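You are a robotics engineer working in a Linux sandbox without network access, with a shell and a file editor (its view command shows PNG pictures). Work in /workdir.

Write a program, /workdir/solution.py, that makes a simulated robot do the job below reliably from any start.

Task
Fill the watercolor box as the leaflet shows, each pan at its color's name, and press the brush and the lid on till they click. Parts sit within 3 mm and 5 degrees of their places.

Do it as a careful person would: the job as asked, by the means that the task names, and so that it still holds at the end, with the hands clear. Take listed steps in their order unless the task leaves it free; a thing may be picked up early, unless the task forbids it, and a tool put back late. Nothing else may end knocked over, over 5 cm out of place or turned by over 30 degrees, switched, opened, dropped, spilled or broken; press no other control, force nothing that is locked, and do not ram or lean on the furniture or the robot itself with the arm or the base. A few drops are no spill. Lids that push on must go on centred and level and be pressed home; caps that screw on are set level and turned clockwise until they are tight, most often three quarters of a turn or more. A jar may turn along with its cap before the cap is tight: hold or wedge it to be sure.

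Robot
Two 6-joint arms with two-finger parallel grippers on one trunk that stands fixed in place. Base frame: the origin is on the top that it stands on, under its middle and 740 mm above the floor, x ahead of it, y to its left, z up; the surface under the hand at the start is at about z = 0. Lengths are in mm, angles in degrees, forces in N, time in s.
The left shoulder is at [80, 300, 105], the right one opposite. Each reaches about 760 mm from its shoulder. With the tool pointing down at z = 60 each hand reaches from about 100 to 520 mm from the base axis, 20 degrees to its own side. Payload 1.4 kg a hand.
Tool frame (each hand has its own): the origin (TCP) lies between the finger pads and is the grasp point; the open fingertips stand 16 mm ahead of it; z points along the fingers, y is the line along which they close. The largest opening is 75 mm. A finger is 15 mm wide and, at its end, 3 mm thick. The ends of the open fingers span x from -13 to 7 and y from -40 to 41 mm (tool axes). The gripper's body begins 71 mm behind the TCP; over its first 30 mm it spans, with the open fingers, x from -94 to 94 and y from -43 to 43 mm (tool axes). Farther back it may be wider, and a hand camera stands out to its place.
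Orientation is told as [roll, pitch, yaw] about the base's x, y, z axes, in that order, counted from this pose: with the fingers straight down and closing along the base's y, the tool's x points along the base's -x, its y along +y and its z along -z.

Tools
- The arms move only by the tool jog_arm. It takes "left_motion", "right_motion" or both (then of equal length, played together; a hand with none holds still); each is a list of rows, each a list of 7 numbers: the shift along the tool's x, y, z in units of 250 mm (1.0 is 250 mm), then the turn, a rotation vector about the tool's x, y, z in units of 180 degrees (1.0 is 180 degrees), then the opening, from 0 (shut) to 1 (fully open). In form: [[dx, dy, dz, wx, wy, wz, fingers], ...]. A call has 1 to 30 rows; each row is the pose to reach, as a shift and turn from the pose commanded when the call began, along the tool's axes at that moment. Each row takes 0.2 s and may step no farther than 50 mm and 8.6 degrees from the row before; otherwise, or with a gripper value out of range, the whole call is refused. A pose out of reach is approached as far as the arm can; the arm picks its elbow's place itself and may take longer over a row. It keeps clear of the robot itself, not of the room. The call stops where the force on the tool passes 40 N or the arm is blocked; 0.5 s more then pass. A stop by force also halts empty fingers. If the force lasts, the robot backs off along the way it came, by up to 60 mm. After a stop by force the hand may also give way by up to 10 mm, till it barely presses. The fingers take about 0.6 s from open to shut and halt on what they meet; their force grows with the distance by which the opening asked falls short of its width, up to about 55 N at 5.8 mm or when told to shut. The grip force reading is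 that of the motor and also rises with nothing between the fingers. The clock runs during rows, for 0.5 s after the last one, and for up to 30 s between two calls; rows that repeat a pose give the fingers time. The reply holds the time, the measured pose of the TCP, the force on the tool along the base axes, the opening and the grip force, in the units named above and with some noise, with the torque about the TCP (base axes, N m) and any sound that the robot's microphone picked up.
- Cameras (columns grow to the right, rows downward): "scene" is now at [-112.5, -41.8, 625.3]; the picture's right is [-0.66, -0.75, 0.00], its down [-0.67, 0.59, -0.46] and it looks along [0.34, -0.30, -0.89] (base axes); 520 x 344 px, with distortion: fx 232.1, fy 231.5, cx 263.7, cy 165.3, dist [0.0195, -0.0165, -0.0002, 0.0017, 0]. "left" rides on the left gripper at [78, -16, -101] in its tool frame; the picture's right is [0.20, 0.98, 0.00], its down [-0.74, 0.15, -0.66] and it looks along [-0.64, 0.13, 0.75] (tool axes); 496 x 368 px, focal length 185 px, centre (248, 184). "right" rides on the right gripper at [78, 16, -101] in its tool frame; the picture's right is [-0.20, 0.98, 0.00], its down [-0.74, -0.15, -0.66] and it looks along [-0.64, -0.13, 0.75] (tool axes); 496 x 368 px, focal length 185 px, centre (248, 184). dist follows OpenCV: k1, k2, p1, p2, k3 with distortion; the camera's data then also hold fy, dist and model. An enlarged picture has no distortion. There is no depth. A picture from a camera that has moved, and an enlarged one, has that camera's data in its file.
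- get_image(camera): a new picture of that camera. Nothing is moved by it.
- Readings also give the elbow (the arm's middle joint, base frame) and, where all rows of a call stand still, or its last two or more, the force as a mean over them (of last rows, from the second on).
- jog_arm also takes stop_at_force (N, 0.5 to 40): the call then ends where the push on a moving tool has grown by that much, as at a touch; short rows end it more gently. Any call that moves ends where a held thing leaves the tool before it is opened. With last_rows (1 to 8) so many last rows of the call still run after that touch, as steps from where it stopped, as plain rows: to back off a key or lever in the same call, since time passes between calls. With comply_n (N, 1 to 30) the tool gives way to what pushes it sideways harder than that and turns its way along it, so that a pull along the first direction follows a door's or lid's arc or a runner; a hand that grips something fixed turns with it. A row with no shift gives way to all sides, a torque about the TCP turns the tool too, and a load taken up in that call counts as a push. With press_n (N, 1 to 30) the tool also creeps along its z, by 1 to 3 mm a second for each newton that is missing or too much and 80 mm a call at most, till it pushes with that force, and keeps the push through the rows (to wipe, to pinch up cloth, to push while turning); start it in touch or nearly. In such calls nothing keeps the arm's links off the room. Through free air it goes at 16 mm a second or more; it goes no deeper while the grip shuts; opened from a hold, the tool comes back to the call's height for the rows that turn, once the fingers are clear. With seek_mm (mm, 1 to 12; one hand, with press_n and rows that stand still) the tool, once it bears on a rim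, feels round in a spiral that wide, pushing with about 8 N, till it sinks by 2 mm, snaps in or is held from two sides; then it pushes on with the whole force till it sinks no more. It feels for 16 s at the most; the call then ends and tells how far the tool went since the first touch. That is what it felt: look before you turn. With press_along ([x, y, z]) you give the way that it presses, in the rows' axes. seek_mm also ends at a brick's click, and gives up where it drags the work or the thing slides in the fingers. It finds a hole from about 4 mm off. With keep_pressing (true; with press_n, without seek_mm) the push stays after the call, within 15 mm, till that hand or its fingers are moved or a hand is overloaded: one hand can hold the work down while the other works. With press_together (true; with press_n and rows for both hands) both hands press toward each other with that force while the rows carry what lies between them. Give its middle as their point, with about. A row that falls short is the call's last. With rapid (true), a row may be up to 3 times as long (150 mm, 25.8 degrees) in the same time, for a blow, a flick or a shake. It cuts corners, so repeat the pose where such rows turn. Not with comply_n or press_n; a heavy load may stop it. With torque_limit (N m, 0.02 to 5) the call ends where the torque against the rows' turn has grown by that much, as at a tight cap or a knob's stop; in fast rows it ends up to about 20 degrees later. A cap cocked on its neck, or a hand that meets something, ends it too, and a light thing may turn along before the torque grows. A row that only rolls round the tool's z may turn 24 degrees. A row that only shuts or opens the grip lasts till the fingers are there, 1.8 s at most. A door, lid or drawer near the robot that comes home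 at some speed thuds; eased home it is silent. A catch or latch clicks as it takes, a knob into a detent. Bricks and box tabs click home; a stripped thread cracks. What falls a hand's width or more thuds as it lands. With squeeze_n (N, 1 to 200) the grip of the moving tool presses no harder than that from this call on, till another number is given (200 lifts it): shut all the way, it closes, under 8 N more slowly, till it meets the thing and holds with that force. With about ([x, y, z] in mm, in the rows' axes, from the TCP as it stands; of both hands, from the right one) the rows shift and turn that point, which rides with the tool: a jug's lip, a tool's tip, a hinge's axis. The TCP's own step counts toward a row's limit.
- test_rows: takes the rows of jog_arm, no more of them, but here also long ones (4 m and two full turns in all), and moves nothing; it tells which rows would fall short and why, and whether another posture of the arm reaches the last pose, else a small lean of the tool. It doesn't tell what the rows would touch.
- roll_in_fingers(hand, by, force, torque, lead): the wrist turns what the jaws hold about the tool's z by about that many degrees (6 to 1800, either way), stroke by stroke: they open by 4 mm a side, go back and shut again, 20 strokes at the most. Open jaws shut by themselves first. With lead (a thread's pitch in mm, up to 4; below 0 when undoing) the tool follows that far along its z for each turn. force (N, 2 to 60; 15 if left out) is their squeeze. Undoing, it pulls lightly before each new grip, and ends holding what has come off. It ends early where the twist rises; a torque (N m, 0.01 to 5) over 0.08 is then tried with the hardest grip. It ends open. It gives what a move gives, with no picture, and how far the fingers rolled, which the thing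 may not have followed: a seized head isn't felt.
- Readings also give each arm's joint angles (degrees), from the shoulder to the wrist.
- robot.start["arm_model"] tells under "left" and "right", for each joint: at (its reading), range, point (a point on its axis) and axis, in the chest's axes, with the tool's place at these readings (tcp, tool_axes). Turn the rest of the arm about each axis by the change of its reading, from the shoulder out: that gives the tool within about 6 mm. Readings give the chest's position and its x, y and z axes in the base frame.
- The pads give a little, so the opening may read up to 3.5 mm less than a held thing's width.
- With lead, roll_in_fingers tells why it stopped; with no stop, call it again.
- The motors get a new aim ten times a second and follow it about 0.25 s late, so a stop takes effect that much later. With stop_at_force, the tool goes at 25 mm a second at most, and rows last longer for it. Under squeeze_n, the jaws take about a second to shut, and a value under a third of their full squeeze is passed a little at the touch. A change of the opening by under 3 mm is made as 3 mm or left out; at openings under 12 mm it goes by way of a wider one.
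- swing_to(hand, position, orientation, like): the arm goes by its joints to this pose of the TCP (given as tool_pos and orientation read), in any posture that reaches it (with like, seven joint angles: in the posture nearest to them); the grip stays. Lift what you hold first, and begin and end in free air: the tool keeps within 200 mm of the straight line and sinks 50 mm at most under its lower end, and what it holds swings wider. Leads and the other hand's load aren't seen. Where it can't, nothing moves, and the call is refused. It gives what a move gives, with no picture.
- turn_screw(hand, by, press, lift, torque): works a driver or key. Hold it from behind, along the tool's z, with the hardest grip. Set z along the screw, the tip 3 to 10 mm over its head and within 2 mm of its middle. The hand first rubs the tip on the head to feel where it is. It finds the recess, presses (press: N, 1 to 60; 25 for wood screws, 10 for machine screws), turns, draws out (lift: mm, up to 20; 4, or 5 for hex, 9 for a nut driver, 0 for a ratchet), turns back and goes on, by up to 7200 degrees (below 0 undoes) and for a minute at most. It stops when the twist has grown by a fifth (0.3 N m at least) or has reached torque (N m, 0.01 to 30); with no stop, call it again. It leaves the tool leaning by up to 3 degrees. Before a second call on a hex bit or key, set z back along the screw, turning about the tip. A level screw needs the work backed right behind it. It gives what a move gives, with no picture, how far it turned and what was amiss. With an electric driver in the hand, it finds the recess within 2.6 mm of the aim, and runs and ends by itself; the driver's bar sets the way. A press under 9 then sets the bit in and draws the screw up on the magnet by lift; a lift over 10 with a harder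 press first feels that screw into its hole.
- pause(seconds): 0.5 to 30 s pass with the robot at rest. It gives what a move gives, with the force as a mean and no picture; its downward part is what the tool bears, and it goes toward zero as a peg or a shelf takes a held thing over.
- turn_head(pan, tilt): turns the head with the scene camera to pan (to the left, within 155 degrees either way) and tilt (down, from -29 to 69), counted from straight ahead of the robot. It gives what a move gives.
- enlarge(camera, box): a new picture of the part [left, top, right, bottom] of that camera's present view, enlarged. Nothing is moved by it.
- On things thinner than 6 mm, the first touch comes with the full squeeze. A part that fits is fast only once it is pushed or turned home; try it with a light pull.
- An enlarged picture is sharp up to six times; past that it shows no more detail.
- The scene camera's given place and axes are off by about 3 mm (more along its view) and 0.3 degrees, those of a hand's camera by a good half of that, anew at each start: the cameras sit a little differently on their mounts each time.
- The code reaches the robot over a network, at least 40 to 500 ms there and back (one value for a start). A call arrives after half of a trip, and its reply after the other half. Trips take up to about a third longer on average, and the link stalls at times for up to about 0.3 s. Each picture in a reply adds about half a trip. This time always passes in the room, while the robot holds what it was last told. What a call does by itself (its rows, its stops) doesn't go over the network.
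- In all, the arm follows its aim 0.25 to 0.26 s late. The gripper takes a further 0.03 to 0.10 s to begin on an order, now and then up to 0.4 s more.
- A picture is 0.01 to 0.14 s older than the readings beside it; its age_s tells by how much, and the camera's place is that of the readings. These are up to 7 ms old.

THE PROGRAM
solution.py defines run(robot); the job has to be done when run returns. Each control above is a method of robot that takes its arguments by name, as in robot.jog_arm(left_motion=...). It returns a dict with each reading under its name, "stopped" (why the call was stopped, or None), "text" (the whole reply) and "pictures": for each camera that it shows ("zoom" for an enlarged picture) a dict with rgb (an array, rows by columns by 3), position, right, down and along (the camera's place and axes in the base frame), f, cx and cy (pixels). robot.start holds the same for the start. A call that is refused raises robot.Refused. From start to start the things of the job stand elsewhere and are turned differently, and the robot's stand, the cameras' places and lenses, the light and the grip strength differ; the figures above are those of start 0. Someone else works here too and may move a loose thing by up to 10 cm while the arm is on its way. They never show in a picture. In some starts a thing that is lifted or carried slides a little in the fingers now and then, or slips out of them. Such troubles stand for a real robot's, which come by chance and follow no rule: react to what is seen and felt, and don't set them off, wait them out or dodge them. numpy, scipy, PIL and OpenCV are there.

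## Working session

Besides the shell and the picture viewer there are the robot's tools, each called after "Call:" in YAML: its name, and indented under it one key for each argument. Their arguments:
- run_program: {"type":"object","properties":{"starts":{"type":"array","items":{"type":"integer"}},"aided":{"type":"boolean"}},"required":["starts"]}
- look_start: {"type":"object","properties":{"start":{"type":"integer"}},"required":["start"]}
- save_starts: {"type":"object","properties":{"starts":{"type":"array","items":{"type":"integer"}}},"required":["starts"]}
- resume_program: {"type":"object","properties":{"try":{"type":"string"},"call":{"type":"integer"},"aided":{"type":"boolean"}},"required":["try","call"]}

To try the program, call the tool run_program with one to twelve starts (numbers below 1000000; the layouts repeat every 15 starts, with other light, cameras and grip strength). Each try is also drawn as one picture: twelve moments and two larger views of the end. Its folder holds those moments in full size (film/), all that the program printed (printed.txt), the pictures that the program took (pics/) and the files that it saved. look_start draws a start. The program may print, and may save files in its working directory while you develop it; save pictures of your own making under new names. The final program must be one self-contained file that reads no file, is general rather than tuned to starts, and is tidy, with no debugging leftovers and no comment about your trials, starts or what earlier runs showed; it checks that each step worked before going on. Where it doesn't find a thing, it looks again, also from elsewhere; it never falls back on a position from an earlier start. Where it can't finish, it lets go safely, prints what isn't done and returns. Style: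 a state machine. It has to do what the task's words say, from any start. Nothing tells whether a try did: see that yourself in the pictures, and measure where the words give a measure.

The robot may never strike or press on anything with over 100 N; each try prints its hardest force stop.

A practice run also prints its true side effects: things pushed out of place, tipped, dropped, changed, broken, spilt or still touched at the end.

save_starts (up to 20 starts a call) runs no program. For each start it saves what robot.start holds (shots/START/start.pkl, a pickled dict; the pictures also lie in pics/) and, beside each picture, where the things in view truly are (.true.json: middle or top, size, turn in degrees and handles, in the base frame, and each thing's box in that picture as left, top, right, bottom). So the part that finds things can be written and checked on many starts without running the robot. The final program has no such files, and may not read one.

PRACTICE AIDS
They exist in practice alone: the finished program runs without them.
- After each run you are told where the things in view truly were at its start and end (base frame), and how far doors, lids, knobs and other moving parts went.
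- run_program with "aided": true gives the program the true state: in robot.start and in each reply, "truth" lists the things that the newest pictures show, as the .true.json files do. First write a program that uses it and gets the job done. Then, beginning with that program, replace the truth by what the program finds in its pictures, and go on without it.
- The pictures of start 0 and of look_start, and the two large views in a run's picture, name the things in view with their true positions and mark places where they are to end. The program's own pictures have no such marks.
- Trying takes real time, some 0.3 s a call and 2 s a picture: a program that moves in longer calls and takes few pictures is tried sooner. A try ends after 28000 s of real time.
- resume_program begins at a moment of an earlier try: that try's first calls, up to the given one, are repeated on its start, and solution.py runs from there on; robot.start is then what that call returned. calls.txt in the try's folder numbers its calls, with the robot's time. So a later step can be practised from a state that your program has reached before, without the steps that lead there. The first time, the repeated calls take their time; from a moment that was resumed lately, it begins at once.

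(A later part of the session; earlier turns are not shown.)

View /workdir/pics/a.png

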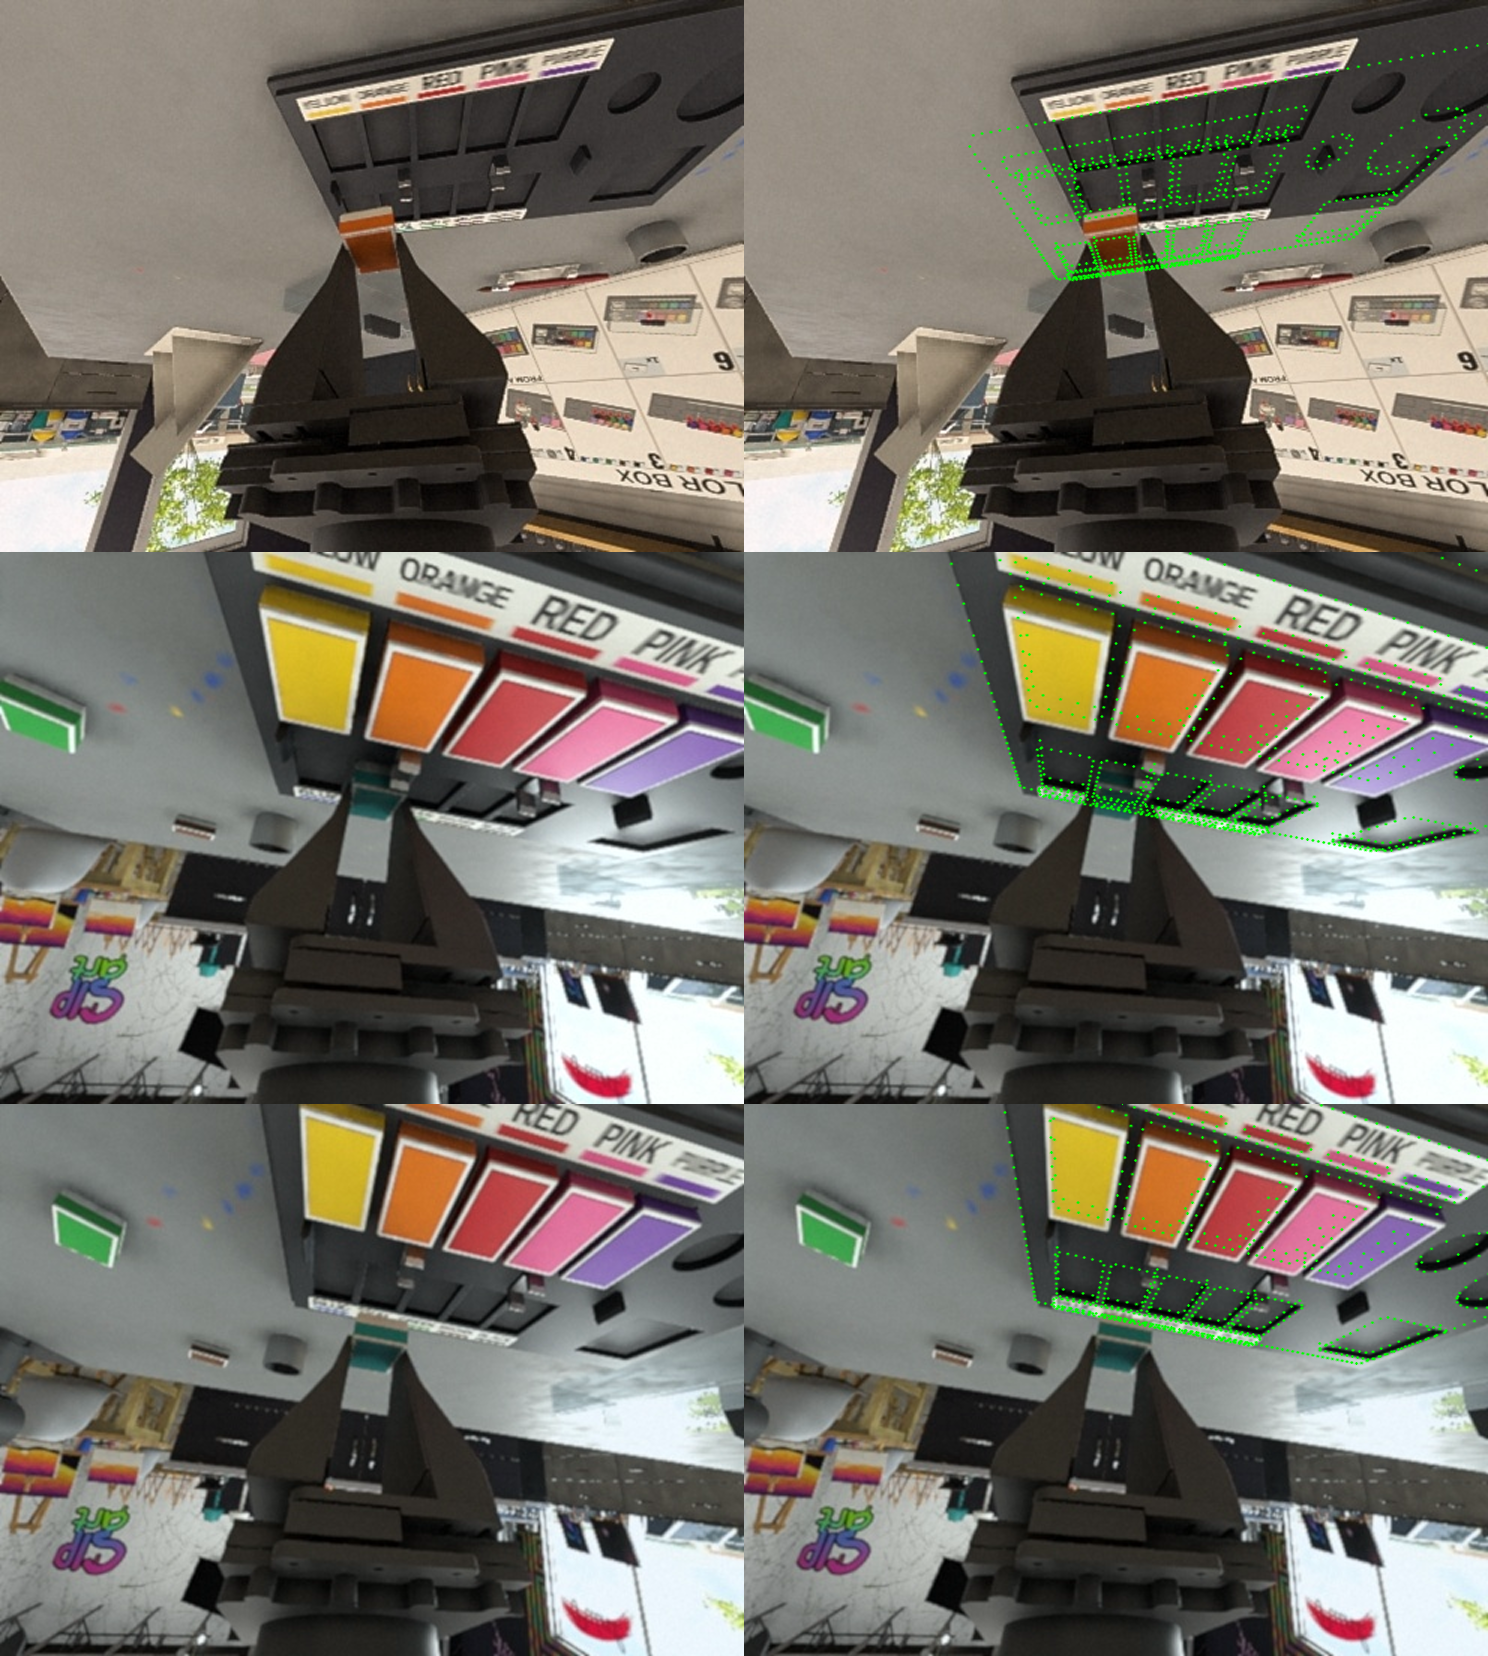

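View /workdir/pics/b.png

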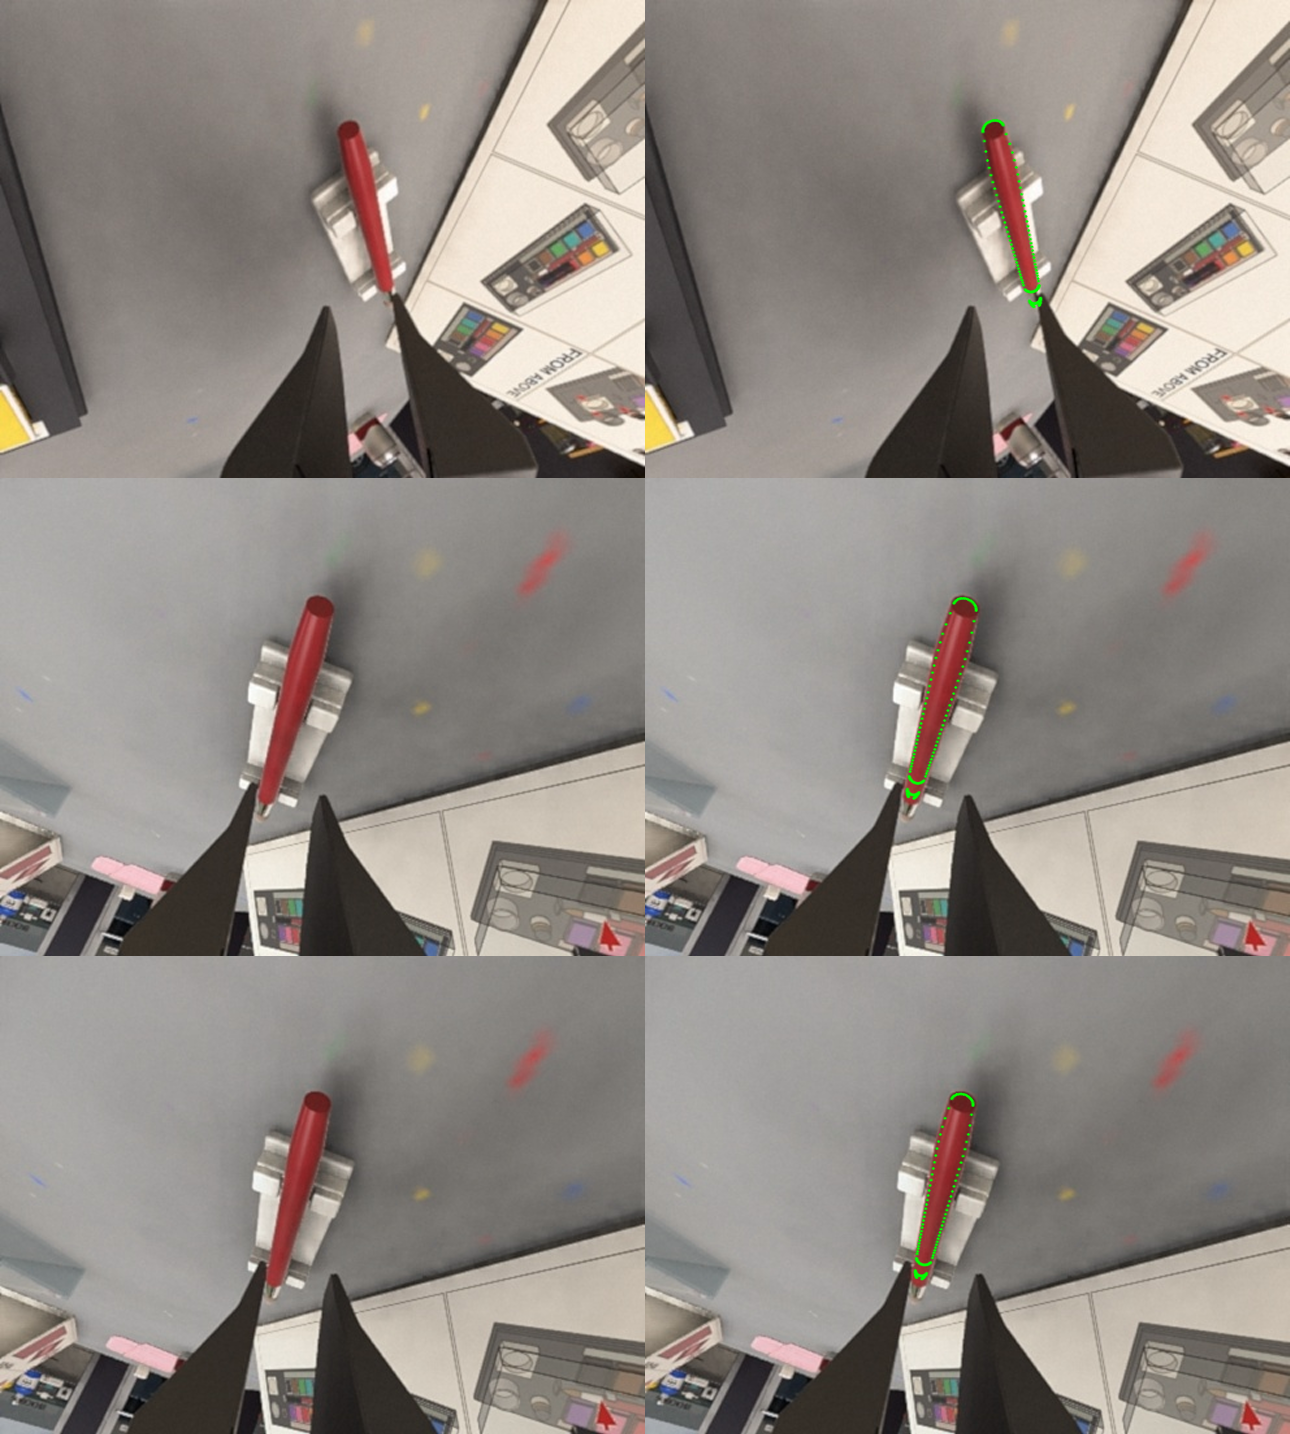

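```bash
cd /workdir/src; wc -l *; cat p1_geometry.py p2_pictures.py p3_things.py
```

```text
   196 p1_geometry.py
   114 p2_pictures.py
   142 p3_things.py
   253 p4_outlines.py
   174 p4b_finding.py
   194 p5_arm.py
   178 p6_planner.py
   340 p7_bench.py
   163 p8_plans.py
   348 p9_job.py
  2102 total
"""Fill the watercolor box as its leaflet shows, and close it.

The head camera finds the things. The hand cameras then measure each part and the tray from
close by; these looks also calibrate the arms, whose readings are some degrees off. A state
machine takes one part after the other through find, plan, pick, place and check.

Lengths are in mm and angles in degrees. A pose is a 4 x 4 matrix. The frame of a thing has its
origin under its middle, on the surface that it stands on, and z upward.
"""
import functools
import itertools
from dataclasses import dataclass, field

import cv2
import numpy as np
from scipy.optimize import least_squares
from scipy.sparse.csgraph import dijkstra
from scipy.spatial import ConvexHull
from scipy.spatial.distance import cdist
from scipy.spatial.transform import Rotation

# ---------------------------------------------------------------------------------------------
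# Poses
# ---------------------------------------------------------------------------------------------

X, Y, Z = 0, 1, 2
DOWN = np.diag([-1.0, 1.0, -1.0, 1.0])  # the tool with its fingers straight down


def shift(x=0.0, y=0.0, z=0.0):
    pose = np.eye(4)
    pose[:3, 3] = x, y, z
    return pose


def turn(axis, degrees):
    """The turn about a coordinate axis; an array of angles gives an array of poses."""
    angle = np.radians(degrees)
    pose = np.zeros(np.shape(angle) + (4, 4))
    i, j = (axis + 1) % 3, (axis + 2) % 3
    pose[..., axis, axis] = pose[..., 3, 3] = 1
    pose[..., i, i] = pose[..., j, j] = np.cos(angle)
    pose[..., j, i] = np.sin(angle)
    pose[..., i, j] = -np.sin(angle)
    return pose


def flat(x, y, yaw, z=0.0):
    """The pose of a thing that stands level; arrays give an array of poses."""
    x, y, yaw, z = np.broadcast_arrays(x, y, yaw, z)
    pose = turn(Z, yaw)
    pose[..., :3, 3] = np.stack([x, y, z], -1)
    return pose


def nudge(motion):
    """The pose for a shift and a rotation vector."""
    pose = shift(*motion[:3])
    pose[:3, :3] = Rotation.from_rotvec(motion[3:], degrees=True).as_matrix()
    return pose


def motion_of(pose):
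    return np.r_[pose[:3, 3], Rotation.from_matrix(pose[:3, :3]).as_rotvec(degrees=True)]


def inverse(pose):
    return np.linalg.inv(pose)


def carry(pose, points):
    """The points, given in the frame of the pose, in the frame around it."""
    return np.asarray(points, float) @ np.swapaxes(pose[..., :3, :3], -1, -2) + (
        pose[..., None, :3, 3] if pose.ndim > 2 else pose[:3, 3])


def yaw_of(pose):
    return float(np.degrees(np.arctan2(pose[1, 0], pose[0, 0])))


def tilt_of(pose):
    return float(np.degrees(np.arccos(np.clip(pose[2, 2], -1, 1))))


def levelled(pose, z=0.0):
    return flat(pose[0, 3], pose[1, 3], yaw_of(pose), z)


def wrap(degrees, period=360.0):
    return (degrees + period / 2) % period - period / 2


def apart(a, b):
    """The level distance between two poses."""
    return float(np.hypot(*(a[:2, 3] - b[:2, 3])))


def grid(*axes):
    return np.array(list(itertools.product(*axes)), float)


# ---------------------------------------------------------------------------------------------
# The robot's build
# ---------------------------------------------------------------------------------------------

SIDE = {"left": 1, "right": -1}
JOINT_AXES = (Z, Y, Y, Y, X, Z)
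LINKS = ((20, 0, 0), (0, 0, 264), (-60, 0, 245), (0, 0, 74), (0, 0, 0), (44, 0, 166.5))
JOINT_LOW = np.array([-148.0, -88.0, 22.0, -88.0, -88.0, -118.0])
JOINT_HIGH = np.array([148.0, 118.0, 175.0, 88.0, 88.0, 118.0])
OPENING = 75.0
FINGER_REACH = 16.0  # how far the fingertips stand ahead of the TCP

# Balls (x, y, z, radius) that cover each link, in the frame of the joint before it.
LINK_BALLS = (
    [(0, 0, -60, 50), (20, 0, 0, 52)],
    [(0, 0, z, 40) for z in (50, 95, 140, 185, 225)] + [(0, 0, 264, 50)],
    [(-45, 0, 8, 48)] + [(-60, 0, z, 38) for z in (60, 100, 140, 180, 215)],
    [(0, 0, 0, 44), (0, 0, 38, 42), (-48, 0, 74, 42), (18, 0, 74, 34)],
    [(0, 0, 25, 33), (0, 0, 58, 33)],
)
POLE_BALLS = np.array([(0, 0, 10, 52)] + [(-0.3 * z, 0, z, 30) for z in range(50, 500, 30)])


def arm_base(hand):
    return shift(60, 300 * SIDE[hand], 105)


def joint_frames(hand, joints):
    """The frames of the six joints and of the tool; also for an array of postures."""
    joints = np.asarray(joints, float)
    frames, pose = [], arm_base(hand)
    for i, (axis, link) in enumerate(zip(JOINT_AXES, LINKS)):
        frames.append(pose @ turn(axis, joints[..., i]))
        pose = frames[-1] @ shift(*link)
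    return frames + [pose]


def tool_pose(hand, joints):
    return joint_frames(hand, joints)[-1]


def joints_for(hand, pose):
    """The elbow-up posture for a tool pose (or an array of them); NaN where it is too far."""
    wrist = pose[..., :3, 3] - 44 * pose[..., :3, 0] - 166.5 * pose[..., :3, 2]
    wrist = wrist - arm_base(hand)[:3, 3]
    swing = np.arctan2(wrist[..., 1], wrist[..., 0])
    axes = turn(Z, -np.degrees(swing)) @ pose
    pitch = np.arctan2(axes[..., 0, 2], axes[..., 2, 2]) % (2 * np.pi)
    out = np.hypot(wrist[..., 0], wrist[..., 1]) - 20 - 74 * np.sin(pitch)
    up = wrist[..., 2] - 74 * np.cos(pitch)
    upper, fore = 264.0, np.hypot(60, 245)
    cosine = (out ** 2 + up ** 2 - upper ** 2 - fore ** 2) / (2 * upper * fore)
    bend = np.arccos(np.where(abs(cosine) <= 1, cosine, np.nan))
    shoulder = np.arctan2(out, up) - np.arctan2(fore * np.sin(bend), upper + fore * cosine)
    elbow = bend + np.arctan2(60, 245)
    return np.degrees(np.stack([
        swing, shoulder, elbow, pitch - shoulder - elbow,
        -np.arcsin(np.clip(axes[..., 1, 2], -1, 1)),
        np.arctan2(axes[..., 1, 0], axes[..., 1, 1])], -1))


def joint_room(joints):
    """How far the posture keeps from the nearest joint limit; below zero if out of reach."""
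    room = np.minimum(joints - JOINT_LOW, JOINT_HIGH - joints).min(-1)
    return np.nan_to_num(room, nan=-100.0)


@functools.lru_cache(maxsize=64)
def hand_balls(hand, width):
    """Balls that cover the gripper, its fingers and its camera, in the tool's frame."""
    balls = [(x, y, -74, 19) for x in (-76, -43, -10) for y in (-26, 0, 26)]
    balls += [(92, -17 * SIDE[hand], -110, 20), (60, -14 * SIDE[hand], -112, 10),
              (25, -8 * SIDE[hand], -115, 10)]
    # At each height over the fingertip: its thickness, and how far back it spans.
    for height, thick, back in ((0, 3, -5.5), (3, 3.5, -8), (6, 4, -10), (10, 4.6, -13),
                                (14, 5.2, -16), (19, 6, -20), (25, 7, -25), (33, 9.5, -32),
                                (43, 13, -41), (55, 17, -56), (70, 24, -92)):
        radius = thick / 2
        count = 1 + int(np.ceil((12 - back - thick) / (thick + 2)))
        front = 5.5 + min(height, 6) * 0.2 + height * 0.04
        for x in np.linspace(back + radius, front - radius, count):
            for side in (1, -1):
                balls.append((x, side * (width / 2 + radius),
                              FINGER_REACH - max(height, radius), radius))
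    return np.array(balls, float)


def body_balls(frames, tool_balls):
    """The middles and radii of all balls of an arm, from the frames of its joints and tool."""
    groups = [np.array(balls, float) for balls in LINK_BALLS] + [tool_balls]
    middles = [carry(frame, balls[:, :3])
               for frame, balls in zip(frames[:5] + frames[6:], groups)]
    return np.concatenate(middles, -2), np.concatenate([balls[:, 3] for balls in groups])


# ---------------------------------------------------------------------------------------------
# Pictures
# ---------------------------------------------------------------------------------------------

class View:
    """A picture without distortion, with its lens and the pose that was read for its camera."""

    def __init__(self, rgb, lens, camera):
        self.rgb = rgb
        self.focal, self.middle = lens[0], np.array(lens[1:], float)
        self.camera = camera
        self.size = np.array(rgb.shape[1::-1])
        self.layers = {}

    @classmethod
    def of(cls, picture):
        axes = np.array([picture["right"], picture["down"], picture["along"]], float).T
        camera = shift(*picture["position"])
        camera[:3, :3] = Rotation.from_matrix(axes).as_matrix()
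        rgb, lens = np.ascontiguousarray(picture["rgb"]), [picture[k] for k in ("f", "cx", "cy")]
        if picture.get("dist") is not None:
            ideal = np.array([[lens[0], 0, lens[1] - 0.5], [0, lens[0], lens[2] - 0.5], [0, 0, 1]])
            real = ideal.copy()
            real[1, 1] = picture.get("fy", lens[0])
            rgb = cv2.undistort(rgb, real, np.array(picture["dist"], float), None, ideal)
        return cls(rgb, lens, camera)

    @classmethod
    def joined(cls, views):
        """One picture from overlapping enlargements of the same view."""
        focal = views[0].focal
        low = np.min([-v.middle * focal / v.focal for v in views], 0)
        high = np.max([(v.size - v.middle) * focal / v.focal for v in views], 0)
        size = tuple(int(n) for n in high - low)
        total, weights = np.zeros(size[::-1] + (3,), np.float32), np.zeros(size[::-1], np.float32)
        for view in views:
            scale = focal / view.focal
            offset = (0.5 - view.middle) * scale - low - 0.5
            warp = np.array([[scale, 0, offset[0]], [0, scale, offset[1]]])
            ramps = [np.minimum(np.arange(n), np.arange(n)[::-1]) + 0.01 for n in view.size]
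            weight = cv2.warpAffine(np.outer(ramps[1], ramps[0]).astype(np.float32), warp, size)
            total += weight[..., None] * cv2.warpAffine(
                view.rgb, warp, size, flags=cv2.INTER_CUBIC, borderMode=cv2.BORDER_REPLICATE)
            weights += weight
        rgb = total / np.maximum(weights, 1e-9)[..., None]
        return cls(np.clip(rgb + 0.5, 0, 255).astype(np.uint8), (focal, *-low), views[0].camera)

    def pixels(self, points):
        """Where points, given in the camera's frame, show."""
        return self.middle + self.focal * points[..., :2] / np.maximum(points[..., 2:], 1.0)

    def show(self, points):
        """Where points, given in the base frame, show."""
        return self.pixels(carry(inverse(self.camera), points))

    def holds(self, pixels, border=0.0):
        return ((pixels >= border) & (pixels <= self.size - border)).all(-1)

    def on_level(self, pixels, z):
        """The points at height z that show at these pixels."""
        rays = (np.asarray(pixels, float) - self.middle) / self.focal
        rays = np.concatenate([rays, np.ones(rays.shape[:-1] + (1,))], -1) @ self.camera[:3, :3].T
        eye = self.camera[:3, 3]
        return eye + rays * (z - eye[2]) / np.minimum(rays[..., 2:], -1e-3)

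    def layer(self, kind, blur=0.8):
        """The picture with even noise: all of its "colour", or one channel for "white" or "red"."""
        if (kind, blur) not in self.layers:
            roots = np.sqrt(self.rgb.astype(np.float32) + 5)
            red, green, blue = cv2.split(roots)
            image = {"colour": roots, "red": red - green,
                     "white": np.minimum(np.minimum(red, green), blue)}[kind]
            self.layers[kind, blur] = cv2.GaussianBlur(image, (0, 0), blur)
        return self.layers[kind, blur]


def rise(layer, difference):
    """How much an edge stands out; in colour it may rise or fall."""
    return np.sqrt((difference ** 2).mean(-1)) if layer == "colour" else difference


def sample(image, pixels):
    """The image's values at an array of pixels of any shape."""
    where = (np.clip(pixels, -1e4, 1e4).reshape(-1, 2) - 0.5).astype(np.float32)
    count = len(where)
    where = np.pad(where, ((0, -count % 512 or 512), (0, 0))).reshape(-1, 512, 2)
    values = cv2.remap(image, where, None, cv2.INTER_LINEAR, borderMode=cv2.BORDER_REPLICATE)
    return values.reshape((-1,) + image.shape[2:])[:count].reshape(
        pixels.shape[:-1] + image.shape[2:])


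def past_robot(view, arms, margin=12.0):
    """A mask of where the robot itself does not show in a picture."""
    mask = np.ones(view.rgb.shape[:2], np.uint8)
    groups = [arm.balls() for arm in arms] + [(POLE_BALLS[:, :3], POLE_BALLS[:, 3])]
    rays = np.random.default_rng(0).normal(size=(60, 3))
    rays /= np.linalg.norm(rays, axis=1, keepdims=True)
    for middles, radii in groups:
        for middle, radius in zip(carry(inverse(view.camera), middles), radii):
            skin = middle + rays * (radius + margin)
            skin = skin[skin[:, 2] > 30]
            if len(skin) > 2:
                cv2.fillConvexPoly(mask, cv2.convexHull(view.pixels(skin).astype(np.int32)), 0)
    return mask


def ground_colour(view, middle, radius, free=None):
    """The colour of the bare top around a point, though dark things may cover much of it."""
    steps = np.linspace(-radius, radius, 25)
    pixels = view.show(grid(middle[0] + steps, middle[1] + steps, (0,)))
    pixels = pixels[view.holds(pixels) & (free is None or sample(free, pixels) > 0)]
    colours = sample(view.rgb, np.vstack([pixels, view.size / 2])).astype(np.float32)
    colours = colours[np.argsort(colours.sum(1))]
    return np.median(colours[len(colours) * 9 // 20:len(colours) * 3 // 4 + 1], 0)
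# ---------------------------------------------------------------------------------------------
# The things of the job
# ---------------------------------------------------------------------------------------------

DECK, FLOOR = 13.8, 8.2  # heights of the tray's deck and of its pockets' floors
PAN_COLUMNS, PAN_ROW = np.arange(-102.0, 15.0, 29.0), 31.0
BAR_ROWS = {1: 54.5, -1: -61.85}  # where the labels show each colour as a bar
POCKETS = {"pan": (25.2, 37.2), "vial": 21.1, "cup": 39.1, "dish": (45.2, 45.2)}
CLIP_COLUMNS = (-66.0, -6.0)
END_STOPS = (-114.5, 42.5)
BRUSH_AXIS, BRUSH_RADIUS = 17.0, 5.0  # the height of the brush's axis on its rest, and its radius
LID_TOP = 38.0
LEAFLET_WIDTH, LEAFLET_HEIGHT = 421.0, 303.0
LEAFLET_SHEET = turn(X, 60)  # on its stand: x along its foot, y up the sheet, z out of its face
WARM_ROW = ("yellow", "orange", "red", "pink", "purple")
COOL_ROW = ("blue", "teal", "green", "brown", "black")
ROUND = ("vial", "cup")


def block(size, at=(0, 0, 0), rounding=0.0):
    """A box (pose, half size, radius of its upright edges) that stands on the point at."""
    return shift(at[0], at[1], at[2] + size[2] / 2), np.array(size) / 2, rounding


BLOCKS = {
    "pan": [block((24, 36, 14))],
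    "vial": [block((20, 20, 30), rounding=10)],
    "cup": [block((38, 38, 28), rounding=19)],
    "dish": [block((44, 44, 18))],
    "brush": [block((150, 10, 10), (0, 0, -5))],
    "rest": [block((88, 26, 4))] + [block((10, 24, 17), (x, 0, 0)) for x in (-34, 34)],
    "lid": [block((261, 141, LID_TOP)), block((70, 14, 22), (0, 0, LID_TOP))],
    "tray": [block((262, 142, DECK))] + [block((8, 16, 28), (x, 0, 0)) for x in CLIP_COLUMNS]
    + [block((4, 14, 25), (x, 0, 0)) for x in END_STOPS],
    "leaflet": [(LEAFLET_SHEET @ shift(0, LEAFLET_HEIGHT / 2, -3),
                 np.array([LEAFLET_WIDTH / 2, LEAFLET_HEIGHT / 2, 3]), 0.0),
                block((420, 190, 3), (0, 95, 0)), block((240, 130, 90), (0, 122, 0)),
                block((240, 55, 180), (0, 135, 0))],
}
# What the robot keeps its hands out of: the feet of its arms and of its head's pole.
ROBOT_FEET = [block((78, 218, 55), (57, y, 0)) for y in (300, -300)] + [
    block((74, 74, 100), (4, 0, 0), 37)]


@dataclass(eq=False)
class Thing:
    name: str
    kind: str
    pose: np.ndarray = None  # where it was last seen, if anywhere
    seat: np.ndarray = None  # its place in the tray's frame
    lost: bool = True  # it has to be searched for
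    done: bool = False
    tries: int = 0  # troubles with it so far
    moves: int = 0  # how often it was set down elsewhere on the table
    missed: list = field(default_factory=list)  # where a close look did not show it
    barred: list = field(default_factory=list)  # the hands and tool poses that did not get it

    @property
    def middle(self):
        return carry(self.pose, sights(self.kind)).mean(0)


def sights(kind):
    """The points of a thing between which a close look has to be aimed."""
    if kind == "brush":
        return grid((-75, 75), (0,), (0,))
    return BLOCKS[kind][kind == "lid"][0][None, :3, 3]


def job_parts():
    """The parts in the order of the leaflet's steps."""
    parts = []
    for row, y in ((WARM_ROW, PAN_ROW), (COOL_ROW, -PAN_ROW)):
        # The pans beside the clips go in first, while the fingers have room at their long sides.
        parts += [Thing(row[i], "pan", seat=shift(PAN_COLUMNS[i], y, FLOOR))
                  for i in (1, 3, 0, 2, 4)]
    return parts + [Thing("vial", "vial", seat=shift(53, 35, FLOOR)),
                    Thing("dish", "dish", seat=shift(96, -30, FLOOR)),
                    Thing("cup", "cup", seat=shift(99, 31, FLOOR)),
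                    Thing("brush", "brush", seat=shift(-36, 0, 22)),
                    Thing("lid", "lid", seat=shift(0, 0, FLOOR))]


def twins(kind):
    """The turns after which a thing of this kind looks and serves the same."""
    if kind == "brush":
        return turn(X, np.arange(-60, 61, 15))
    step = 15 if kind in ROUND else {"dish": 90, "tray": 360}.get(kind, 180)
    return turn(Z, np.arange(0, 360, step))


@dataclass
class Grip:
    tool: np.ndarray  # the tool's pose in the thing's frame
    width: float
    cost: float
    crosswise: bool  # the fingers close along the thing's x


def grips(kind):
    """The ways to hold a thing. The tool leans about its closing line only, to reach far."""
    # The tool's turn, the width there, the fingertips' height and their shifts along the side.
    sides = {
        "pan": [(0, 36, 7.3, (0, 5, -5)), (90, 24, 7.3, (0, 6, -6))],
        "vial": [(0, 20, 8, (0,)), (0, 20, 12, (0,))],
        "cup": [(0, 38, 12, (0,)), (0, 38, 17, (0,))],
        "dish": [(0, 44, 8, (0, 8)), (0, 44, 10.5, (8, -8))],
        "brush": [(yaw, 10, height, (0, 10, -10)) for yaw in (0, 180) for height in (-5, -3)],
        "lid": [(0, 14, LID_TOP + 6, (0, 12))],
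        "tray": [(0, 14, 17, (-END_STOPS[1],)), (180, 14, 17, (END_STOPS[1],))],
    }[kind]
    found = []
    for yaw, width, height, offsets in sides:
        for offset, lean in itertools.product(offsets, (0, 10, -10, 20, -20, 25, -25, 30, -30, 35)):
            tip = shift(-offset, 0, height + 5.5 * np.sin(np.radians(abs(lean))))
            tool = turn(Z, yaw) @ tip @ turn(Y, -lean) @ DOWN @ shift(z=-FINGER_REACH)
            cost = (lean / 15) ** 2 + (abs(offset) - abs(sides[0][3][0])) / 4 + height - sides[0][2]
            found.append(Grip(tool, width, cost, yaw == 90))
    return found


def gaps(middles, radii, blocks, far=50.0):
    """The least distance from each ball to any of the blocks, counted up to far."""
    shape, middles = middles.shape[:-1], middles.reshape(-1, 3)
    radii = np.broadcast_to(radii, shape).ravel()
    least = np.full(len(middles), far)
    for pose, half, rounding in blocks:
        near = np.flatnonzero(middles[:, 2] - radii < pose[2, 3] + abs(pose[2, :3]) @ half + far)
        over = abs((middles[near] - pose[:3, 3]) @ pose[:3, :3]) - half
        beside, above = over[:, :2] + rounding, over[:, 2]
        beside = (np.hypot(*np.maximum(beside, 0).T) - rounding
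                  + np.minimum(np.maximum(*beside.T), 0))
        gap = (np.hypot(np.maximum(beside, 0), np.maximum(above, 0))
               + np.minimum(np.maximum(beside, above), 0))
        least[near] = np.minimum(least[near], gap - radii[near])
    return least.reshape(shape)


def blocks_of(kind, pose):
    return [(pose @ local, half, rounding) for local, half, rounding in BLOCKS[kind]]
```

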